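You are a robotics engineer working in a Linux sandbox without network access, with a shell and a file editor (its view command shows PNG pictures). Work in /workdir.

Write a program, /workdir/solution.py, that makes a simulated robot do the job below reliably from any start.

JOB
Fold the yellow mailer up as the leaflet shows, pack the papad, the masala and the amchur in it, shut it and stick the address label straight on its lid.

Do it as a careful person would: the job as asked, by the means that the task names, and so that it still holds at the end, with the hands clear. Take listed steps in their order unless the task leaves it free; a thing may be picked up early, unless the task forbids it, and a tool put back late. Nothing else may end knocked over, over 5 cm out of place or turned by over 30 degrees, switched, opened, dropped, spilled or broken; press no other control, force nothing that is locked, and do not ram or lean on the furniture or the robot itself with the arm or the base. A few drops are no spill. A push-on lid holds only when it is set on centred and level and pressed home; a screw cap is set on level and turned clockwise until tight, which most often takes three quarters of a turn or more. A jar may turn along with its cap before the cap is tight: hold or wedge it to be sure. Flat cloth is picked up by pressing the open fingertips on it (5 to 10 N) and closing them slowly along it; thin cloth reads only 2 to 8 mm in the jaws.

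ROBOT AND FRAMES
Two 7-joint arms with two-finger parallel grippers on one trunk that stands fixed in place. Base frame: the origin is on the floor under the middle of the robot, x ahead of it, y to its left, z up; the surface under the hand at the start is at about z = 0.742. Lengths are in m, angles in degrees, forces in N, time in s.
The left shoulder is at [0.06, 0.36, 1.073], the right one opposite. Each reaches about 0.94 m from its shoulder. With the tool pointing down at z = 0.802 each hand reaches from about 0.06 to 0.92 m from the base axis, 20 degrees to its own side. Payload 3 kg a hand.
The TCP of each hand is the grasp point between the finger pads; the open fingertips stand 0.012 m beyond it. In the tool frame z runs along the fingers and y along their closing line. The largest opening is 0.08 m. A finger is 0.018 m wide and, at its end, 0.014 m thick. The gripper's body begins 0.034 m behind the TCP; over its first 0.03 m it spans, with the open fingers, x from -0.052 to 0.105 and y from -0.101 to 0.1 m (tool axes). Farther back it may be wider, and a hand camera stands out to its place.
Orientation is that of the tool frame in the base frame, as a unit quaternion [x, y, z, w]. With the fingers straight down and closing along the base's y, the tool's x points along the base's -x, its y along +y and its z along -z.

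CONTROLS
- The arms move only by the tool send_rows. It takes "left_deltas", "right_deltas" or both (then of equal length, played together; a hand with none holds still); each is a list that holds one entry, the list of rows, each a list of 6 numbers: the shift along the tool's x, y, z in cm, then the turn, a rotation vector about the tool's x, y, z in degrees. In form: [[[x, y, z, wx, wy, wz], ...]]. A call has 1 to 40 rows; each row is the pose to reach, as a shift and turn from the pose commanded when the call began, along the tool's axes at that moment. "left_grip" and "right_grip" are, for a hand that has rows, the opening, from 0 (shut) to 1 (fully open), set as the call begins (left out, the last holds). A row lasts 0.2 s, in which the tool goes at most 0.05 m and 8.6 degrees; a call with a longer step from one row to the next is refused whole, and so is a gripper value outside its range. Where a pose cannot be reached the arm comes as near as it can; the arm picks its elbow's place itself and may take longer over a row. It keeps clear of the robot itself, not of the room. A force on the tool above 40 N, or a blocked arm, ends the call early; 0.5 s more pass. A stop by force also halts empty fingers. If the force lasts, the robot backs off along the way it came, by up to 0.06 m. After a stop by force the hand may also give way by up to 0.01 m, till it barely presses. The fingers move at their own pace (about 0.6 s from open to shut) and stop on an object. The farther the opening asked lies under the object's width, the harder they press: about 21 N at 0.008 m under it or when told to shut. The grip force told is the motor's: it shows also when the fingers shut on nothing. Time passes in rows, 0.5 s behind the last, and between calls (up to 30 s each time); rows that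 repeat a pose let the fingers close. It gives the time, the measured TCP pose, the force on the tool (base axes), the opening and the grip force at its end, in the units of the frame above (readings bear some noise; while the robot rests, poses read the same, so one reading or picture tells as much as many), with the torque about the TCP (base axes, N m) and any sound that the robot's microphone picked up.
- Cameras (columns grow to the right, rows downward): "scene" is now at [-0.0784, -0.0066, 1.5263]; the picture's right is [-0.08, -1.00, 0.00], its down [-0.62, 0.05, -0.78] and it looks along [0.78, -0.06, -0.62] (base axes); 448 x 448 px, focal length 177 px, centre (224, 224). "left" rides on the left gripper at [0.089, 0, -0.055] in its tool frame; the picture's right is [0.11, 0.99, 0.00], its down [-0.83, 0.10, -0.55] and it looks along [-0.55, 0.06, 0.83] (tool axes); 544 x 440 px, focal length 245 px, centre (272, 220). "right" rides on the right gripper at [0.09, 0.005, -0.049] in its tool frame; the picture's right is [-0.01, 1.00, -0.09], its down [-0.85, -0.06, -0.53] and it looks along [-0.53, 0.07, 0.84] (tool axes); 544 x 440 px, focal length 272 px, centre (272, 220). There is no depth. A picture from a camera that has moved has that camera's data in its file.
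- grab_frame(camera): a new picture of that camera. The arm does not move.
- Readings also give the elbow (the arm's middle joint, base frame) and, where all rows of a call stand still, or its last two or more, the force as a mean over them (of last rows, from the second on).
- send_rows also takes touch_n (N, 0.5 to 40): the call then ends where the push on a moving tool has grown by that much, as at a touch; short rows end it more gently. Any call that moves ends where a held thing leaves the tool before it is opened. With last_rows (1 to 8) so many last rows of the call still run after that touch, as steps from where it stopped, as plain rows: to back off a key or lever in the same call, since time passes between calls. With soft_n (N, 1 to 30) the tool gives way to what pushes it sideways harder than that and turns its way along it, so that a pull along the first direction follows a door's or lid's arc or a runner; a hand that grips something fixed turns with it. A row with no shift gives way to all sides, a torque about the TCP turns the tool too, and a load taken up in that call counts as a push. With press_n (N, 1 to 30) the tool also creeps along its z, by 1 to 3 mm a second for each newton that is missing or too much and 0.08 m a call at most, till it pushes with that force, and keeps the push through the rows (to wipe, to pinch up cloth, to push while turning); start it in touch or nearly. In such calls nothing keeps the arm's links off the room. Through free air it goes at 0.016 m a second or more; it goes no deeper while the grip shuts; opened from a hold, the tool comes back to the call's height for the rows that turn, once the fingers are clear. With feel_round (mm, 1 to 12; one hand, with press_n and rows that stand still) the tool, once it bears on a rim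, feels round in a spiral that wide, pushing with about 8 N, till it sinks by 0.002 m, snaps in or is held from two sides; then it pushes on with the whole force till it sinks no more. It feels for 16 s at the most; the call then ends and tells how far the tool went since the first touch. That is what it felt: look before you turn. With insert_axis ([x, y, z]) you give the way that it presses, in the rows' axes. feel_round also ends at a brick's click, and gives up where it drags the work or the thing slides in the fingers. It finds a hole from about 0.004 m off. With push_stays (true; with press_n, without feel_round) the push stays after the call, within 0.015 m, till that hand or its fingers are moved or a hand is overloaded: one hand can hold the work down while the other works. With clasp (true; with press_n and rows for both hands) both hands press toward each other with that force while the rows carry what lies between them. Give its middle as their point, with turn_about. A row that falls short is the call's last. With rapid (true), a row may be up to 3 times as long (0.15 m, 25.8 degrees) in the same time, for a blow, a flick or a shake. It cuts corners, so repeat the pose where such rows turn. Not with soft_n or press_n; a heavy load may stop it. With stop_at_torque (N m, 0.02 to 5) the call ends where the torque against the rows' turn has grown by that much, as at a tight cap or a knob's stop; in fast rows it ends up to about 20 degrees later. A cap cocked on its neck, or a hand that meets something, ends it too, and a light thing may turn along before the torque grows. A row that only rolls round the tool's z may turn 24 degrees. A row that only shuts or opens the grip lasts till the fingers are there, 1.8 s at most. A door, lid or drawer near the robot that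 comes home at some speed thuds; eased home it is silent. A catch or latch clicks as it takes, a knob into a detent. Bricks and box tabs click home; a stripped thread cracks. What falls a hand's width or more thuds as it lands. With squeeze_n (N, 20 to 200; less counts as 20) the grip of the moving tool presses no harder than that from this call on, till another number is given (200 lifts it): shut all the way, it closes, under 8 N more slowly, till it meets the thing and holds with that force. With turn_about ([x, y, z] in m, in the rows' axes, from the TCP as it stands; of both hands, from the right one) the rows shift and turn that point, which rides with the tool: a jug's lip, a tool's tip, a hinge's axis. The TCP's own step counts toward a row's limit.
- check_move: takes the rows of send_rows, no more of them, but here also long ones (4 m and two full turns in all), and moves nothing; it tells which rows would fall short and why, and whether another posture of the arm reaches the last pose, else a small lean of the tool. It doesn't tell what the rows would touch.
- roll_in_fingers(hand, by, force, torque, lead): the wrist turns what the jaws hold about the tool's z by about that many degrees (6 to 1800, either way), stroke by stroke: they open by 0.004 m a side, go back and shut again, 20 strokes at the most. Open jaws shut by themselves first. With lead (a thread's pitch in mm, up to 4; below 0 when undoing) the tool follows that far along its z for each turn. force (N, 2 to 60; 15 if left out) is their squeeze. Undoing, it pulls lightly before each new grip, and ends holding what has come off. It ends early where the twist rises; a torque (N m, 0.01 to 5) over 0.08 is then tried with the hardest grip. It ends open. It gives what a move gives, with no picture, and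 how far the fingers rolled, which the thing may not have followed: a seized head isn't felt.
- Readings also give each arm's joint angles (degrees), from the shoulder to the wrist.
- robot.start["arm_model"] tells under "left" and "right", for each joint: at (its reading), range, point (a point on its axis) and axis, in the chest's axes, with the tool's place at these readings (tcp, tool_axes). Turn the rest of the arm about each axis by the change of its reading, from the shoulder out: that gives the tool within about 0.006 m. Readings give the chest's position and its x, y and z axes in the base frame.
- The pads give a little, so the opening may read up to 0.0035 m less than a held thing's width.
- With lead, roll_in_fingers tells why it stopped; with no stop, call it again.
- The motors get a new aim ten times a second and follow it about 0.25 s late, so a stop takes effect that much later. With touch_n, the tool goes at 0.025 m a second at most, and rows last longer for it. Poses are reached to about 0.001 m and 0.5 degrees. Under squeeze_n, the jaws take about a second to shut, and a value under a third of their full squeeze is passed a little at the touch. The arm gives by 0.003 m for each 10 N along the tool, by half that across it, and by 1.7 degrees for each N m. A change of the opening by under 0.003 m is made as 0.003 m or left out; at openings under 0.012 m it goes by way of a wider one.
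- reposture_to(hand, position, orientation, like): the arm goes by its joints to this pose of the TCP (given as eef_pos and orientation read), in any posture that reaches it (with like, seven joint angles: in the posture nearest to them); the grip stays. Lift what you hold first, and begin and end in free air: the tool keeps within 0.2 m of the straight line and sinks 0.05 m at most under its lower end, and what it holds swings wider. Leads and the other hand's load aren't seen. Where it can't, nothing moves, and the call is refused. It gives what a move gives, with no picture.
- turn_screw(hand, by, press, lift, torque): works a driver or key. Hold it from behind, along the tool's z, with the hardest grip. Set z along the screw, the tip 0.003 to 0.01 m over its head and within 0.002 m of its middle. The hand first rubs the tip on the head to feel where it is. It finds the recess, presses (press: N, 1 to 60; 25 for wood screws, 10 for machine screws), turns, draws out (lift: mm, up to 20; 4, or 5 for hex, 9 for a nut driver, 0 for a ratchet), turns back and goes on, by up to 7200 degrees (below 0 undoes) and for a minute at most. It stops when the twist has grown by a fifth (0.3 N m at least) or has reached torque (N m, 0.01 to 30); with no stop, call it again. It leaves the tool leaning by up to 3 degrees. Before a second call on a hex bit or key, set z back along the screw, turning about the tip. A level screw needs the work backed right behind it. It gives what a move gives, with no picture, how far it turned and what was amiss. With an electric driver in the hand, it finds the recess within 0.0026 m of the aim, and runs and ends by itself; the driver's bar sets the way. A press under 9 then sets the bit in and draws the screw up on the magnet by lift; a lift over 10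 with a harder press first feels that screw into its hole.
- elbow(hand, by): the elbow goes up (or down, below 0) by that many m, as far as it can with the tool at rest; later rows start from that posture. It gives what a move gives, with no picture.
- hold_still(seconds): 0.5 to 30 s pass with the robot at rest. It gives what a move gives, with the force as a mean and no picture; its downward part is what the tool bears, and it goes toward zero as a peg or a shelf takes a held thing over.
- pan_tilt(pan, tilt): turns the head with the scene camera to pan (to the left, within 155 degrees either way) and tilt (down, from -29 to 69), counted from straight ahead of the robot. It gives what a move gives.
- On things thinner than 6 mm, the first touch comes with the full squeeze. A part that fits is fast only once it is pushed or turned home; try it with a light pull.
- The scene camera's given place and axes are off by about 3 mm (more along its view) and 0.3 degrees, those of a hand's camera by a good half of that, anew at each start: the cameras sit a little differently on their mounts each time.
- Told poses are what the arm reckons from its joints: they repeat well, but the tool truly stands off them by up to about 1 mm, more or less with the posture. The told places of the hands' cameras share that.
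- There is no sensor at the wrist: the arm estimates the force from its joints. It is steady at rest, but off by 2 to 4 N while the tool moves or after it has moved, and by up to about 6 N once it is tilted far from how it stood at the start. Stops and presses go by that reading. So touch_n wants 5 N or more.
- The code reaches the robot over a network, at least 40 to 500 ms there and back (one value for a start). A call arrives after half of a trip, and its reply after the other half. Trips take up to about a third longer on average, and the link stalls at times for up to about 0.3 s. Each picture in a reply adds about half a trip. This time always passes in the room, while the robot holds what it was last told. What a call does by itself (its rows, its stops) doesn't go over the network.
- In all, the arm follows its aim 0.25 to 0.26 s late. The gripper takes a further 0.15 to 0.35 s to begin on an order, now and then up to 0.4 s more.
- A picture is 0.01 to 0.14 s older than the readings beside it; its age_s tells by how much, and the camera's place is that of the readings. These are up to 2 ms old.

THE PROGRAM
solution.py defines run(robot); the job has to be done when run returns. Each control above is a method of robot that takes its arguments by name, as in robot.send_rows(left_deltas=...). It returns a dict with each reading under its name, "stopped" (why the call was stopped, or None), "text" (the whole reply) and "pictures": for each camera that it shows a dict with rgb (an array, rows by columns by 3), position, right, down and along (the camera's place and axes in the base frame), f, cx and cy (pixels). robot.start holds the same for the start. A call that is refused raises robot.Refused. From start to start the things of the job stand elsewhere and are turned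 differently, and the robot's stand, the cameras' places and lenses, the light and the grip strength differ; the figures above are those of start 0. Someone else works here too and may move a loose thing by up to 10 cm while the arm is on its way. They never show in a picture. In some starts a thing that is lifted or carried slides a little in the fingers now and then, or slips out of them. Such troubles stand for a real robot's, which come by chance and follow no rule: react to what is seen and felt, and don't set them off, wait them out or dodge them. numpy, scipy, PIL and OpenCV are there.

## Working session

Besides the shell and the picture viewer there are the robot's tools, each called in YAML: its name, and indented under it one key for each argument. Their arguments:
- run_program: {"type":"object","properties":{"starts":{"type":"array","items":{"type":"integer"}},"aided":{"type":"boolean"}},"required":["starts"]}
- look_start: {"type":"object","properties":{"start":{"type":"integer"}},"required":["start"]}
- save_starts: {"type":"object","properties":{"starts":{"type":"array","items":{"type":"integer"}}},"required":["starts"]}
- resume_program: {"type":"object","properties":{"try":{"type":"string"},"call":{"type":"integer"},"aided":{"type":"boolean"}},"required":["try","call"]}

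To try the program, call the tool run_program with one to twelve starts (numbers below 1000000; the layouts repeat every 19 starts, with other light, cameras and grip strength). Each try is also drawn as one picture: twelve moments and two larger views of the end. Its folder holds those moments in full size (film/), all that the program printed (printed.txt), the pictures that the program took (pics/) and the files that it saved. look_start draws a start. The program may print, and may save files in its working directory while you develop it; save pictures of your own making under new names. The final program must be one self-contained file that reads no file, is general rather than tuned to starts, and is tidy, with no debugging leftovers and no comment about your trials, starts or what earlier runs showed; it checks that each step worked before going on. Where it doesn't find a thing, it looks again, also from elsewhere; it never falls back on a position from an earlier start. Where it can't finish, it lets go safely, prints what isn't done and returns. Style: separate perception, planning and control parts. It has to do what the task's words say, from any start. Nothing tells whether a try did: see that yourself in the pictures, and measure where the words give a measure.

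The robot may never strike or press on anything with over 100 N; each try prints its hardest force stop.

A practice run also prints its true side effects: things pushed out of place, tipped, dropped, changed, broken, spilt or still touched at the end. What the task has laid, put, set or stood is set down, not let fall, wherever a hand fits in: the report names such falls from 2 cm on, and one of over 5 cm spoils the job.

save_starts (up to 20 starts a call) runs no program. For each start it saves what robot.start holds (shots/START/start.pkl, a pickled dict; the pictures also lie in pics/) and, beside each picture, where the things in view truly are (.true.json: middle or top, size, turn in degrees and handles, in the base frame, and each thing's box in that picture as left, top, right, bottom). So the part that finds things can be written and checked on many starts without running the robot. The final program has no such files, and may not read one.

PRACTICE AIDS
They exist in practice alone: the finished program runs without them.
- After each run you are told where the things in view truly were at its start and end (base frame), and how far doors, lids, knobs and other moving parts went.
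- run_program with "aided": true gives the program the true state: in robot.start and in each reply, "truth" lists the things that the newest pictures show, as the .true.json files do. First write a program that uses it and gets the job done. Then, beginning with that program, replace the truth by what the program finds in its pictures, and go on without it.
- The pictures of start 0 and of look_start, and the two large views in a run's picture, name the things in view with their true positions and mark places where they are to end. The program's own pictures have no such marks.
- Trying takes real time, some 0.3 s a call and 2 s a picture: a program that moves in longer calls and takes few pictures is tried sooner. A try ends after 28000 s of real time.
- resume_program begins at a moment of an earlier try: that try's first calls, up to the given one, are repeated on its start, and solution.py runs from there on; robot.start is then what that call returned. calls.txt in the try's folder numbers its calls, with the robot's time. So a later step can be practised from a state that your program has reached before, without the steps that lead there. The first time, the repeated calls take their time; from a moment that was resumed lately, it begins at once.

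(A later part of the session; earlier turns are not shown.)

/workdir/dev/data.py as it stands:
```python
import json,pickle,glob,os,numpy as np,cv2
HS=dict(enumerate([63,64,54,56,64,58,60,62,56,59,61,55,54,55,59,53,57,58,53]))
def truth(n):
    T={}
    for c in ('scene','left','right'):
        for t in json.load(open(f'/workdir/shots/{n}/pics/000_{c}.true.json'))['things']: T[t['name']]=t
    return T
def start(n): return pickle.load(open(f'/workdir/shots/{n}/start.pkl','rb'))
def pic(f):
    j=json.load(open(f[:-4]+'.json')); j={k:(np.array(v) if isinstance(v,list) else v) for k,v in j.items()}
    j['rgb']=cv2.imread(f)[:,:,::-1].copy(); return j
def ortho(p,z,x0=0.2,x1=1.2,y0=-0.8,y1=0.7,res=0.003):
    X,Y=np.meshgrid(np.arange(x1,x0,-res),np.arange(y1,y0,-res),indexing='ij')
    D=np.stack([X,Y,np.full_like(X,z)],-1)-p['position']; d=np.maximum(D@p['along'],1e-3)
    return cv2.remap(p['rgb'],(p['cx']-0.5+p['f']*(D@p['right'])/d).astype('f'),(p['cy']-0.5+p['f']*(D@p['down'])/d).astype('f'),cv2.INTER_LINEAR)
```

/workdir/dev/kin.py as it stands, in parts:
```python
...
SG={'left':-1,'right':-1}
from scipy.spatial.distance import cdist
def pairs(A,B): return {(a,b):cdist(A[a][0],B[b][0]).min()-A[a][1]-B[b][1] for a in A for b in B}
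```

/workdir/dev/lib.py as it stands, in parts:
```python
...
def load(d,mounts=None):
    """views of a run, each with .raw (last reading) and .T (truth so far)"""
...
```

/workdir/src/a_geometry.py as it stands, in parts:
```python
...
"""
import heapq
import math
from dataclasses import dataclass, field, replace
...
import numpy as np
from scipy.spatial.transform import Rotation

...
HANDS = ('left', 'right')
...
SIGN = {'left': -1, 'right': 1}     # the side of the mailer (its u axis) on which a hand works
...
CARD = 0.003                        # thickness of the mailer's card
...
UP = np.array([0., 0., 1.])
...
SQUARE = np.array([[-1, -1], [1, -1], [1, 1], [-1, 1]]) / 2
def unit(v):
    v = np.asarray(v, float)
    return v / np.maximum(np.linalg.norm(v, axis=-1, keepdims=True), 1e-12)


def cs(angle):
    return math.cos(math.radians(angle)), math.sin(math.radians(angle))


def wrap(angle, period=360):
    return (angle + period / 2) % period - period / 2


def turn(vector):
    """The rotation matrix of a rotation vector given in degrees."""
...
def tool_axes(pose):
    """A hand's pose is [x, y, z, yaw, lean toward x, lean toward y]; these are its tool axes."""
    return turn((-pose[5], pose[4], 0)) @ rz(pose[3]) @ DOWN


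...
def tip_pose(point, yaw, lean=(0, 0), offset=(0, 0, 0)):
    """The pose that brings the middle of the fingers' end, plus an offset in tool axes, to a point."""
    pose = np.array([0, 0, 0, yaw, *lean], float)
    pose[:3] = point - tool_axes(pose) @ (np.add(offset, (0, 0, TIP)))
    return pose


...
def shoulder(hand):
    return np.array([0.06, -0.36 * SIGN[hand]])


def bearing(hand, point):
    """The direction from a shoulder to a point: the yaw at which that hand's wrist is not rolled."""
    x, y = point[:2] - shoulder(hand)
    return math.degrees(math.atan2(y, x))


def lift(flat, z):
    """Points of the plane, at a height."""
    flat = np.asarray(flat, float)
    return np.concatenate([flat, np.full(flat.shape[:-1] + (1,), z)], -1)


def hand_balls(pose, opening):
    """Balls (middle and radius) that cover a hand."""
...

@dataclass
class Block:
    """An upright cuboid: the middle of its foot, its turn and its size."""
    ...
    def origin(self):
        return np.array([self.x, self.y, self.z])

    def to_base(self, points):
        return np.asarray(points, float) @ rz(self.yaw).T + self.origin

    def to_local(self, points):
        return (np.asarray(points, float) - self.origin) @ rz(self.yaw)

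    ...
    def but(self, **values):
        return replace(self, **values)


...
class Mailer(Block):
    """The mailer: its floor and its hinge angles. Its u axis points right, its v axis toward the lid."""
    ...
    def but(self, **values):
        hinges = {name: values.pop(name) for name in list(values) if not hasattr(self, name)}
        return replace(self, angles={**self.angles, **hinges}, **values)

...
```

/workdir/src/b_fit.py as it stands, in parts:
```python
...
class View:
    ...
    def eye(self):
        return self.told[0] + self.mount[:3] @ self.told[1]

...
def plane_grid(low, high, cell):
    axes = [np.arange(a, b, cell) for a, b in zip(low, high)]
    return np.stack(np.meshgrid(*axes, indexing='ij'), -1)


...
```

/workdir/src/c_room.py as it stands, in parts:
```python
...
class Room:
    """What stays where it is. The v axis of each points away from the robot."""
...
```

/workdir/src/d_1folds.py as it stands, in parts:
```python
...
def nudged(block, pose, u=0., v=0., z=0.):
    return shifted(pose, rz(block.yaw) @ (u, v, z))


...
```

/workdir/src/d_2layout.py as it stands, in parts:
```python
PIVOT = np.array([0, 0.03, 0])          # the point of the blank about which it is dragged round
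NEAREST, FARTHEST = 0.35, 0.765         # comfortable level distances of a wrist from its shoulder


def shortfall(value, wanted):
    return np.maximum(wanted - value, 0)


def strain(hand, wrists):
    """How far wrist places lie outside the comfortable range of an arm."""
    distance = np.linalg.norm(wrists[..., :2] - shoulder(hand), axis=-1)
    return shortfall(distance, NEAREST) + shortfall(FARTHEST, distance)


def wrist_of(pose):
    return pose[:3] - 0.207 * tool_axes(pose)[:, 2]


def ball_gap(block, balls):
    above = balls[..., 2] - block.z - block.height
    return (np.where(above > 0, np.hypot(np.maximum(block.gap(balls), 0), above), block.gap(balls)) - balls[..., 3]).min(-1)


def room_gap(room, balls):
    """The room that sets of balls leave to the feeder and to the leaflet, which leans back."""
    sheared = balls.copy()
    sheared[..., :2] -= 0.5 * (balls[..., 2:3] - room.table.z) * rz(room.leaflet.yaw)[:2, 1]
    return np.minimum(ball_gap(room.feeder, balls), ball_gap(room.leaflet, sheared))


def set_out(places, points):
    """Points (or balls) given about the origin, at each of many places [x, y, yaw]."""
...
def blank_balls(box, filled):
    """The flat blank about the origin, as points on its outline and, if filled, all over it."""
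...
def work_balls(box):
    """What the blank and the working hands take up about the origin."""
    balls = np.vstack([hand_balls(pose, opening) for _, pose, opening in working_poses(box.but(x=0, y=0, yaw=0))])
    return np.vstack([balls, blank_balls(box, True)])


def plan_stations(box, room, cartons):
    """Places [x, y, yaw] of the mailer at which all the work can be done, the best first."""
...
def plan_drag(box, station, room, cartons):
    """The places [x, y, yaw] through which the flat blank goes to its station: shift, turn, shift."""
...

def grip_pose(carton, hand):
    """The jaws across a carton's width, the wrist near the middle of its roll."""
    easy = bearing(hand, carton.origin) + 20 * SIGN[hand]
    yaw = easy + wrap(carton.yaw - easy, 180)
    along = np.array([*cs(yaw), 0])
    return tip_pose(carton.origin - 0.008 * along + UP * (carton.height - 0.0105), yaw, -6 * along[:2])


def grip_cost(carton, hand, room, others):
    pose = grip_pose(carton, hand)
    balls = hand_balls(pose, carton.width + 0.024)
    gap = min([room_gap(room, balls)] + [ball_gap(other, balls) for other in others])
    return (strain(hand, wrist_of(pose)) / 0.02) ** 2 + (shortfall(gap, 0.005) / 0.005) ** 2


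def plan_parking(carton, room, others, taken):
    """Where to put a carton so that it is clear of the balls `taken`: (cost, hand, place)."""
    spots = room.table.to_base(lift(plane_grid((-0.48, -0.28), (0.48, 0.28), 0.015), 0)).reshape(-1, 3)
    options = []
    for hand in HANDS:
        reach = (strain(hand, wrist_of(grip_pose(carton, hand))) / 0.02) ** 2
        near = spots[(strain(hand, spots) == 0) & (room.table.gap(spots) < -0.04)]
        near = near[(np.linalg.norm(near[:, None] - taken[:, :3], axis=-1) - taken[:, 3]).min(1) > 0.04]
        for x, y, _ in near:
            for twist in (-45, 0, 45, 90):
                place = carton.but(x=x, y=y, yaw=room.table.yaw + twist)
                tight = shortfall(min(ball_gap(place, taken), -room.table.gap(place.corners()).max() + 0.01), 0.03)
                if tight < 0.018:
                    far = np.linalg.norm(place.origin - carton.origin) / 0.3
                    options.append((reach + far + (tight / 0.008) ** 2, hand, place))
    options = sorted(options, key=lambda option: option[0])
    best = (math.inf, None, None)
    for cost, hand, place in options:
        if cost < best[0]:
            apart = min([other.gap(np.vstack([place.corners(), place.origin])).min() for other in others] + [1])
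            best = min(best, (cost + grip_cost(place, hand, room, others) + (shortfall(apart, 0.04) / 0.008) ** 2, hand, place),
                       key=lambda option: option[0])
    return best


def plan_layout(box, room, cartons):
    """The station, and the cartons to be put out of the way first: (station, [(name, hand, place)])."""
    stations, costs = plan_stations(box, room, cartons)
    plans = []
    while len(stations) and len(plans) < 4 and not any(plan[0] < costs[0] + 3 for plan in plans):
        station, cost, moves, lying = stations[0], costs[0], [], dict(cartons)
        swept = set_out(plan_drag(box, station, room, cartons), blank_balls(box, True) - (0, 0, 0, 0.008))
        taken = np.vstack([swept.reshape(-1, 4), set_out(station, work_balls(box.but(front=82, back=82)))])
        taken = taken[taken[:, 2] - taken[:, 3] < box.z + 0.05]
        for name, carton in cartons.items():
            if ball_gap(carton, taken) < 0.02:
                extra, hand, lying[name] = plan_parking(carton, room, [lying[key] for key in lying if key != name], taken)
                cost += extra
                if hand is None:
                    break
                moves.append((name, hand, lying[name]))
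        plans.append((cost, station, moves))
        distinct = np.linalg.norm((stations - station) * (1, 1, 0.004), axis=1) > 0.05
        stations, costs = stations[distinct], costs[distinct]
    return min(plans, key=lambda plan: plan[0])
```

```bash
cd /workdir && python3 - <<'E'
import re
p='src/a_geometry.py'; s=open(p).read()
s=s.replace("import heapq\n","import itertools\n")
s=s.replace('''@dataclass
class Block:''','''class ArmModel:
    """The kinematics of one arm."""

    def __init__(self, told, chest):
        self.zero, self.range = np.array(told['at']), np.array(told['range'])
        self.points = np.array(told['point'] + [told['tcp']]) + chest
        self.axes, self.tool = unit(told['axis']), np.array(told['tool_axes']).T

    def place(self, joints):
        """The places of the joints and the TCP, the joints' axes, and the tool's axes."""
        turned, shift, points, axes = np.eye(3), np.zeros(3), [], []
        for point, axis, angle in zip(self.points, self.axes, joints - self.zero):
            points.append(turned @ point + shift)
            axes.append(turned @ axis)
            step = turn(axis * angle)
            turned, shift = turned @ step, shift + turned @ (point - step @ point)
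        return np.array(points + [turned @ self.points[-1] + shift]), np.array(axes), turned @ self.tool

    def reach(self, pose, joints):
        """The joint angles nearest to `joints` that give a pose, or None."""
        for _ in range(40):
            points, axes, tool = self.place(joints)
            error = np.r_[pose[:3] - points[-1], Rotation.from_matrix(tool_axes(pose) @ tool.T).as_rotvec()]
            if np.abs(error).max() < 1e-3:
                return joints
            slope = np.vstack([np.cross(axes, points[-1] - points[:-1]).T, axes.T])
            step = np.degrees(slope.T @ np.linalg.solve(slope @ slope.T + 1e-4 * np.eye(6), error))
            joints = np.clip(joints + step * min(1, 25 / np.abs(step).max()), *self.range.T)
        return None

    def balls(self, joints):
        """Balls that cover the arm from the shoulder to the wrist."""
        points = self.place(joints)[0]
        return lift(np.vstack([np.linspace(points[0], points[3], 5), np.linspace(points[3], points[5], 8)[1:]]), 0.08)


@dataclass
class Block:''')
open(p,'w').write(s)

p='src/d_2layout.py'; s=open(p).read()
i=s.index('def grip_pose'); j=s.index('def plan_layout')
s=s[:i]+'''def grip_pose(carton, hand):
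    """The jaws across a carton's width, the wrist near the middle of its roll."""
    easy = bearing(hand, carton.origin) + 20 * SIGN[hand]
    yaw = easy + wrap(carton.yaw - easy, 180)
    along = np.array([*cs(yaw), 0])
    return tip_pose(carton.origin - GRIP_BACK * along + UP * GRIP_HEIGHT, yaw, -GRIP_LEAN * along[:2])


def grip_cost(carton, hand, room, others):
    pose = grip_pose(carton, hand)
    balls = hand_balls(pose, carton.width + 0.024)
    gap = min([room_gap(room, balls)] + [ball_gap(other, balls) for other in others])
    return (strain(hand, wrist_of(pose)) / 0.02) ** 2 + (shortfall(gap, 0.005) / 0.005) ** 2


def packing_hand(box, carton):
    return 'right' if box.to_local(carton.origin)[0] > 0 else 'left'


def standing_lid(box):
    """The room that the lid and its wings take up while the box stands open."""
    return Block(*box.to_base((0, box.width / 2 + 0.01, 0)), box.yaw, box.length + 2 * box.height - 0.03, 0.04, 0.23)


def plan_parking(carton, box, room, others, taken):
    """Where to put a carton, clear of the balls `taken`, till it is packed: (cost, hand, place)."""
    spots = room.table.to_base(lift(plane_grid((-0.48, -0.28), (0.48, 0.28), 0.015), 0)).reshape(-1, 3)
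    spots = spots[room.table.gap(spots) < -0.04]
    spots = spots[(cdist(spots + UP * 0.01, taken[:, :3]) - taken[:, 3]).min(1) > 0.035]
    places = np.vstack([lift(spots[:, :2], room.table.yaw + twist) for twist in (-45, 0, 45, 90)])
    outline = np.vstack([SQUARE, SQUARE * (0, 1)]) * (carton.length, carton.width)
    points = set_out(places, lift(outline, carton.z + 0.01))
    free = (cdist(points.reshape(-1, 3), taken[:, :3]) - taken[:, 3]).min(1).reshape(points.shape[:2])
    free = np.min([free, 0.01 - room.table.gap(points)] + [other.gap(points) - 0.01 for other in others], (0, 2))
    costs = (shortfall(free, 0.03) / 0.008) ** 2 + np.linalg.norm(places[:, :2] - carton.origin[:2], axis=1) / 0.3
    best = math.inf, None, None
    for hand in HANDS:
        reach = (strain(hand, wrist_of(grip_pose(carton, hand))) / 0.02) ** 2
        bounds = costs + reach + (shortfall(0.03, strain(hand, places)) / 0.02) ** 2
        for index in np.argsort(bounds)[:150]:
            if bounds[index] >= best[0]:
                break
            place = carton.but(**dict(zip(('x', 'y', 'yaw'), places[index])))
            cost = (costs[index] + reach + grip_cost(place, hand, room, others)
                    + grip_cost(place, packing_hand(box, place), room, [standing_lid(box)]))
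            if cost < best[0]:
                best = cost, hand, place
    return best


'''+s[j:]
s=s.replace('''        swept = set_out(plan_drag(box, station, room, cartons), blank_balls(box, True) - (0, 0, 0, 0.008))
        taken = np.vstack([swept.reshape(-1, 4), set_out(station, work_balls(box.but(front=82, back=82)))])
        taken = taken[taken[:, 2] - taken[:, 3] < box.z + 0.05]
        for name, carton in cartons.items():
            if ball_gap(carton, taken) < 0.02:
                extra, hand, lying[name] = plan_parking(carton, room, [lying[key] for key in lying if key != name], taken)
''','''        placed = box.but(x=station[0], y=station[1], yaw=station[2])
        swept = set_out(plan_drag(box, station, room, cartons), blank_balls(box, True) - (0, 0, 0, 0.008)).reshape(-1, 4)
        swept = swept[np.unique(np.round(swept / 0.012), axis=0, return_index=True)[1]]
        taken = np.vstack([swept, set_out(station, work_balls(box.but(front=82, back=82)))])
        taken = taken[taken[:, 2] - taken[:, 3] < box.z + 0.05]
        for name, carton in cartons.items():
            if ball_gap(carton, taken) < 0.02 or grip_cost(carton, packing_hand(placed, carton), room,
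                                                          [standing_lid(placed)]) > 4:
                others = [lying[key] for key in lying if key != name]
                extra, hand, lying[name] = plan_parking(carton, placed, room, others, taken)
''')
s=s.replace('''NEAREST, FARTHEST = 0.35, 0.765         # comfortable level distances of a wrist from its shoulder
''','''NEAREST, FARTHEST = 0.35, 0.765         # comfortable level distances of a wrist from its shoulder
GRIP_HEIGHT = 0.0095                    # from the bottom of a held carton up to the fingertips
GRIP_BACK, GRIP_LEAN = 0.008, 6         # a carton is held off its middle and aslant, so that the hand clears the lid
''')
open(p,'w').write(s)
p='src/a_geometry.py'; s=open(p).read()
s=s.replace("from scipy.spatial.transform","from scipy.spatial.distance import cdist\nfrom scipy.spatial.transform")
open(p,'w').write(s)
E
cat > src/d_3pack.py <<'E'


def carton_watch_pose(point, hand, twist=0, height=0.13):
    """A pose from which the hand's camera sees a place on the table from close by."""
    out = point[:2] - shoulder(hand)
    spot = shoulder(hand) + out * min(1, 0.74 / np.linalg.norm(out))
    yaw = bearing(hand, point) / 2 + twist
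    return np.array([*spot, point[2] + height, yaw, *(8 * np.array(cs(yaw)))])


def way_round(box, room, hand, pose):
    """From above a pose near the table to the side of the open box, clear of its lid, and as low as can be."""
    s, (u, v, _) = SIGN[hand], box.to_local(pose[:3])
    wide = standing_lid(box).length / 2 + 0.12
    spots = [(u, v)] + [(s * max(abs(u), wide), v), (s * wide, -0.03)] * int(v > -0.03) + [(s * 0.22, -0.056)]
    spots = box.to_base(lift(spots, 0.045))
    if room.feeder.gap(np.linspace(spots[:-1], spots[1:], 9)).min() < 0.08:
        spots[:, 2] += room.feeder.height - 0.015
    last = at(box, (0, 0, 0), 0, (0, -GRIP_LEAN))
    return [tip_pose(spot, held[3], held[4:]) for spot, held in zip(spots, [pose] * (len(spots) // 2) + [last] * 2)]


def packing_pose(box, back, u, z, v=0., tilt=0., aside=0.):
    """A held carton, whose middle lies `back` beyond the fingertips, with its bottom at u, z in the box."""
    return at(box, (u, v + 0.0017 - back, z + GRIP_HEIGHT), 0, (-tilt, -GRIP_LEAN), (0, aside, 0))


def plan_packing(box, widths, index):
    """The places (u, z, v, tilt, aside) through which a carton goes in.

    The fingers leave no room to set a carton against a wall. So the first goes in right of the middle, the second
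    pushes it to the right wall and goes in left of the middle, and the third, tilted, pushes the second to the
    left wall and goes between them.
    """
    width, top = widths[index], CARD + CARTON_HEIGHT
    gap = min((box.length - 0.025 - sum(widths)) / 4, 0.009)
    edge, reach = box.length / 2 - 0.0125 - gap, box.length / 2 - 0.038
    low = max(CARD + 0.0015, box.height - 0.04 - GRIP_HEIGHT)
    over = max(low, top + 0.002 - GRIP_HEIGHT)
    if index == 0:
        return [(reach - width / 2, low)]
    if index == 1:
        u = width / 2 - reach
        return [(u, over), (edge - widths[0] - width / 2, over), (u, over), (u, low)]
    tilt = np.clip(math.degrees((0.073 - box.height) / 0.074), 6, 12)
    u = max(edge - widths[0] - gap - width, widths[1] - reach + 0.004)
    pushes = [(side, top - 0.0045, 0, tilt, width / 2) for side in (u, widths[1] - edge, widths[1] - edge + gap)]
    return pushes + [((widths[1] - widths[0]) / 2, over + 0.0005)]


LABEL_LEAN = 55                         # the fingers come at the label from aslant, one above it and one below
LABEL_GRIP = 0.0255                     # from the label's middle to the fingertips
LABEL_U = 0.12                          # where the leaflet shows the label, as a share of the mailer's length


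def slanted(block, point, roll, drop=0.):
    """The fingers pointing along a block's v axis and down, the hand's camera to one side (roll is 1 or -1)."""
    return at(block, point, 90 * roll, (0, -LABEL_LEAN), (0, drop * roll, 0))


def label_pick_way(label, roll):
    return [slanted(label, (0, -LABEL_GRIP - back, 0.003 + z), roll)
            for back, z in ((0.05, 0.12), (0.035, 0), (0, 0), (0, 0.15))]


def label_pose(box, roll, v, z, drop=0.):
    return slanted(box, (LABEL_U * box.length, v, box.height + 0.002 + z), roll, drop)


def label_lay_way(box, roll):
    """Brings the label's drooping far end to its place on the lid, then lowers the held end about it."""
    free = LABEL_GRIP + LABEL_SIZE[1] / 2 - 0.0005
    arc = [(0.0345 - math.sqrt(free ** 2 - z ** 2) + 0.074 * (0.04 - z), z)
           for z in (0.04, 0.035, 0.03, 0.025, 0.02, 0.016, 0.013)]
    return [label_pose(box, roll, v, z) for v, z in [(-0.02, 0.16), (-0.015, 0.05)] + arc]


def plan_posture(arm, way, obstacles):
    """The joint angles at the first pose from which an arm follows a way best: (cost, joints)."""
    best, tried = (math.inf, None), []
    for turned, swung, rolled, wound in itertools.product((-40, 0, 40), (-50, 0, 50), (-120, -40, 40, 120), (-130, 30)):
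        joints = first = arm.reach(way[0], np.array([turned, 30., swung, 125, rolled, 55, wound]))
        if first is None or any(np.abs(first - other).max() < 15 for other in tried):
            continue
        tried.append(first)
        cost = 0
        for pose in way:
            joints = arm.reach(pose, joints)
            if joints is None:
                break
            margin = np.minimum(joints - arm.range[:, 0], arm.range[:, 1] - joints).min()
            gap = min(ball_gap(block, arm.balls(joints)) for block in obstacles)
            cost = max(cost, (shortfall(margin, 30) / 12) ** 2 + (shortfall(gap, 0.05) / 0.02) ** 2 + (joints[2] / 90) ** 2)
        else:
            best = min(best, (cost, first), key=lambda option: option[0])
    return best


def plan_label(arm, label, box, room):
    """Which way round the hand takes the label, and the arm's postures for taking and laying it."""
    plans = []
    for roll in (-1, 1):
        laying = label_lay_way(box, roll)
        ways = label_pick_way(label, roll), [laying[0], laying[-1], nudged(box, laying[-1], v=-0.04)]
        costs, postures = zip(*(plan_posture(arm, way, (room.table, room.feeder, box)) for way in ways))
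        plans.append((sum(costs), roll, *postures))
    return min(plans, key=lambda plan: plan[0])
E
python3 tmp/g.py; cat > tmp/u.py <<'E'
exec(open('/workdir/dev/lib.py').read())
R=pickle.load(open('tmp/room.pkl','rb'))
for n in range(19):
    m=Mailer(**pickle.load(open('tmp/cal.pkl','rb'))[n][0]); tb,lf,fd,lb=[Block(**b) for b in R[n]]; room=Room(tb,lf,fd); s=start(n)
    st=plan_stations(m,room,{})[0][0]; t=time.time()
    p=plan_label(ArmModel(s['arm_model']['right'],s['chest position']),lb,m.but(x=st[0],y=st[1],yaw=st[2]),room)
    print(n,f'{time.time()-t:.0f}s {p[0]:.1f}',p[1],*[None if j is None else j.round().astype(int).tolist() for j in p[2:]])
E
python3 tmp/u.py
```

```text
0 13s cost 6.5 [  0.6   -0.07 -65.  ] gap 59 drag 49 edge 34 0.44-0.76 0.44-0.74 [('p', 'r'), ('m', 'l'), ('a', 'r')]
1 3s cost 3.1 [ 5.3e-01  3.0e-02 -7.5e+01] gap 32 drag 21 edge 38 0.34-0.72 0.43-0.65 [('p', 'l'), ('m', 'l')]
2 3s cost 3.1 [ 5.4e-01 -2.0e-02 -7.5e+01] gap 30 drag 22 edge 87 0.38-0.72 0.42-0.63 [('p', 'l'), ('a', 'r')]
3 2s cost 6.6 [  0.55   0.07 -60.  ] gap 18 drag 26 edge 63 0.32-0.66 0.49-0.73 []
4 3s cost 53.3 [ 5.2e-01  2.0e-02 -6.5e+01] gap -26 drag -23 edge 95 0.33-0.67 0.42-0.68 [('m', 'l'), ('a', 'l')]
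5 10s cost 5.1 [ 5.1e-01 -5.0e-02 -8.0e+01] gap 30 drag 42 edge 34 0.37-0.73 0.38-0.59 [('p', 'l'), ('m', 'l'), ('a', 'l')]
6 3s cost 17.2 [ 4.6e-01 -7.0e-02 -7.5e+01] gap 1 drag 40 edge 53 0.34-0.67 0.33-0.56 [('p', 'r')]
7 3s cost 5.0 [ 5.2e-01 -2.0e-02 -7.0e+01] gap 18 drag 18 edge 29 0.35-0.71 0.39-0.64 [('p', 'l'), ('a', 'l')]
8 3s cost 12.1 [  0.53   0.23 -80.  ] gap 16 drag 28 edge 84 0.33-0.71 0.54-0.77 [('p', 'l'), ('m', 'l'), ('a', 'l')]
9 16s cost 18.6 [  0.52  -0.11 -75.  ] gap 63 drag 30 edge 53 0.42-0.76 0.36-0.62 [('p', 'l'), ('m', 'l'), ('a', 'l')]
10 3s cost 4.0 [ 4.9e-01 -6.0e-02 -7.5e+01] gap 27 drag 27 edge 52 0.36-0.70 0.35-0.58 [('p', 'l'), ('m', 'l')]
11 12s cost 7.7 [  0.57  -0.11 -70.  ] gap 42 drag 42 edge 30 0.45-0.77 0.41-0.69 [('p', 'l'), ('m', 'l'), ('a', 'r')]
12 3s cost 7.0 [ 4.6e-01 -4.0e-02 -8.0e+01] gap 15 drag 45 edge 41 0.33-0.68 0.35-0.55 [('p', 'l')]
13 4s cost 59.0 [  0.68   0.11 -75.  ] gap 15 drag 19 edge -3 0.47-0.84 0.61-0.81 [('m', 'l'), ('a', 'l')]
14 3s cost 1.0 [ 5.1e-01 -6.0e-02 -7.5e+01] gap 27 drag 36 edge 29 0.37-0.72 0.37-0.61 []
15 7s cost 12.6 [ 4.5e-01 -6.0e-02 -7.0e+01] gap 18 drag 18 edge 55 0.32-0.63 0.33-0.57 [('p', 'l'), ('m', 'l'), ('a', 'l')]
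16 3s cost 3.0 [ 5.5e-01  8.0e-02 -8.5e+01] gap 30 drag 24 edge 29 0.37-0.77 0.46-0.69 [('a', 'l')]
17 17s cost 17.4 [  0.47  -0.07 -65.  ] gap 19 drag 18 edge 39 0.34-0.64 0.33-0.62 [('p', 'l'), ('m', 'l'), ('a', 'l')]
18 3s cost 4.3 [ 5.6e-01 -1.0e-02 -7.5e+01] gap 62 drag 25 edge 45 0.39-0.75 0.45-0.66 [('m', 'l'), ('a', 'l')]
0 2s 4.9 1 [-67, 14, 51, 133, -137, 24, 48] [-27, 18, 57, 128, -133, 21, 38]
1 2s 1.7 -1 [-37, 13, 38, 131, -136, 23, -130] [37, 5, 2, 134, -120, 22, -134]
2 2s 1.8 -1 [-24, 3, 19, 142, -132, 26, -122] [16, 5, 19, 136, -130, 22, -127]
3 2s 0.0 -1 [3, 11, -14, 132, 100, 40, -43] [58, 26, -2, 108, -87, 35, -152]
4 2s 5.9 1 [29, -22, -36, 163, 139, 19, 104] [-11, 7, 46, 133, -140, 18, 53]
5 2s 0.6 -1 [-35, 0, 5, 146, 94, 43, -46] [17, 3, 19, 137, -126, 22, -131]
6 2s 4.5 -1 [-50, 16, 58, 135, -141, 27, -132] [18, -10, 17, 152, -136, 21, -118]
7 2s 3.2 -1 [24, 26, -30, 115, 130, 22, -38] [1, 1, 33, 139, -139, 18, -122]
8 2s 0.0 -1 [-7, 7, -4, 138, 94, 43, -46] [58, 28, -2, 106, -87, 35, -152]
9 2s 3.3 -1 [-71, 10, 45, 136, -139, 24, -126] [15, 6, 17, 134, -131, 20, -128]
10 2s 2.6 -1 [13, -20, -40, 162, 140, 20, -77] [38, 7, 0, 133, -123, 23, -131]
11 2s 4.8 -1 [13, 7, -39, 138, 139, 23, -56] [-1, 15, 31, 125, -137, 18, -132]
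12 2s 1.3 1 [-11, 7, 19, 136, -132, 24, 54] [37, -8, 2, 151, -121, 27, 52]
13 2s 0.0 -1 [25, 1, -8, 145, -114, 33, -128] [34, 31, 3, 101, -106, 19, -152]
14 2s 1.8 -1 [10, 16, -9, 124, 102, 34, -38] [0, -5, 31, 143, -136, 17, -121]
15 2s 2.3 1 [-82, -47, 106, 150, 128, -13, -134] [49, 6, 0, 134, -99, 35, 40]
16 2s 1.5 -1 [-35, 14, 39, 130, -135, 23, -132] [41, 14, -2, 123, -115, 21, -139]
17 2s inf -1 None [17, -6, 18, 146, -132, 20, -124]
18 2s 5.6 1 [27, -38, -107, 158, -124, -23, -58] [14, 8, 20, 131, -126, 21, 47]
```

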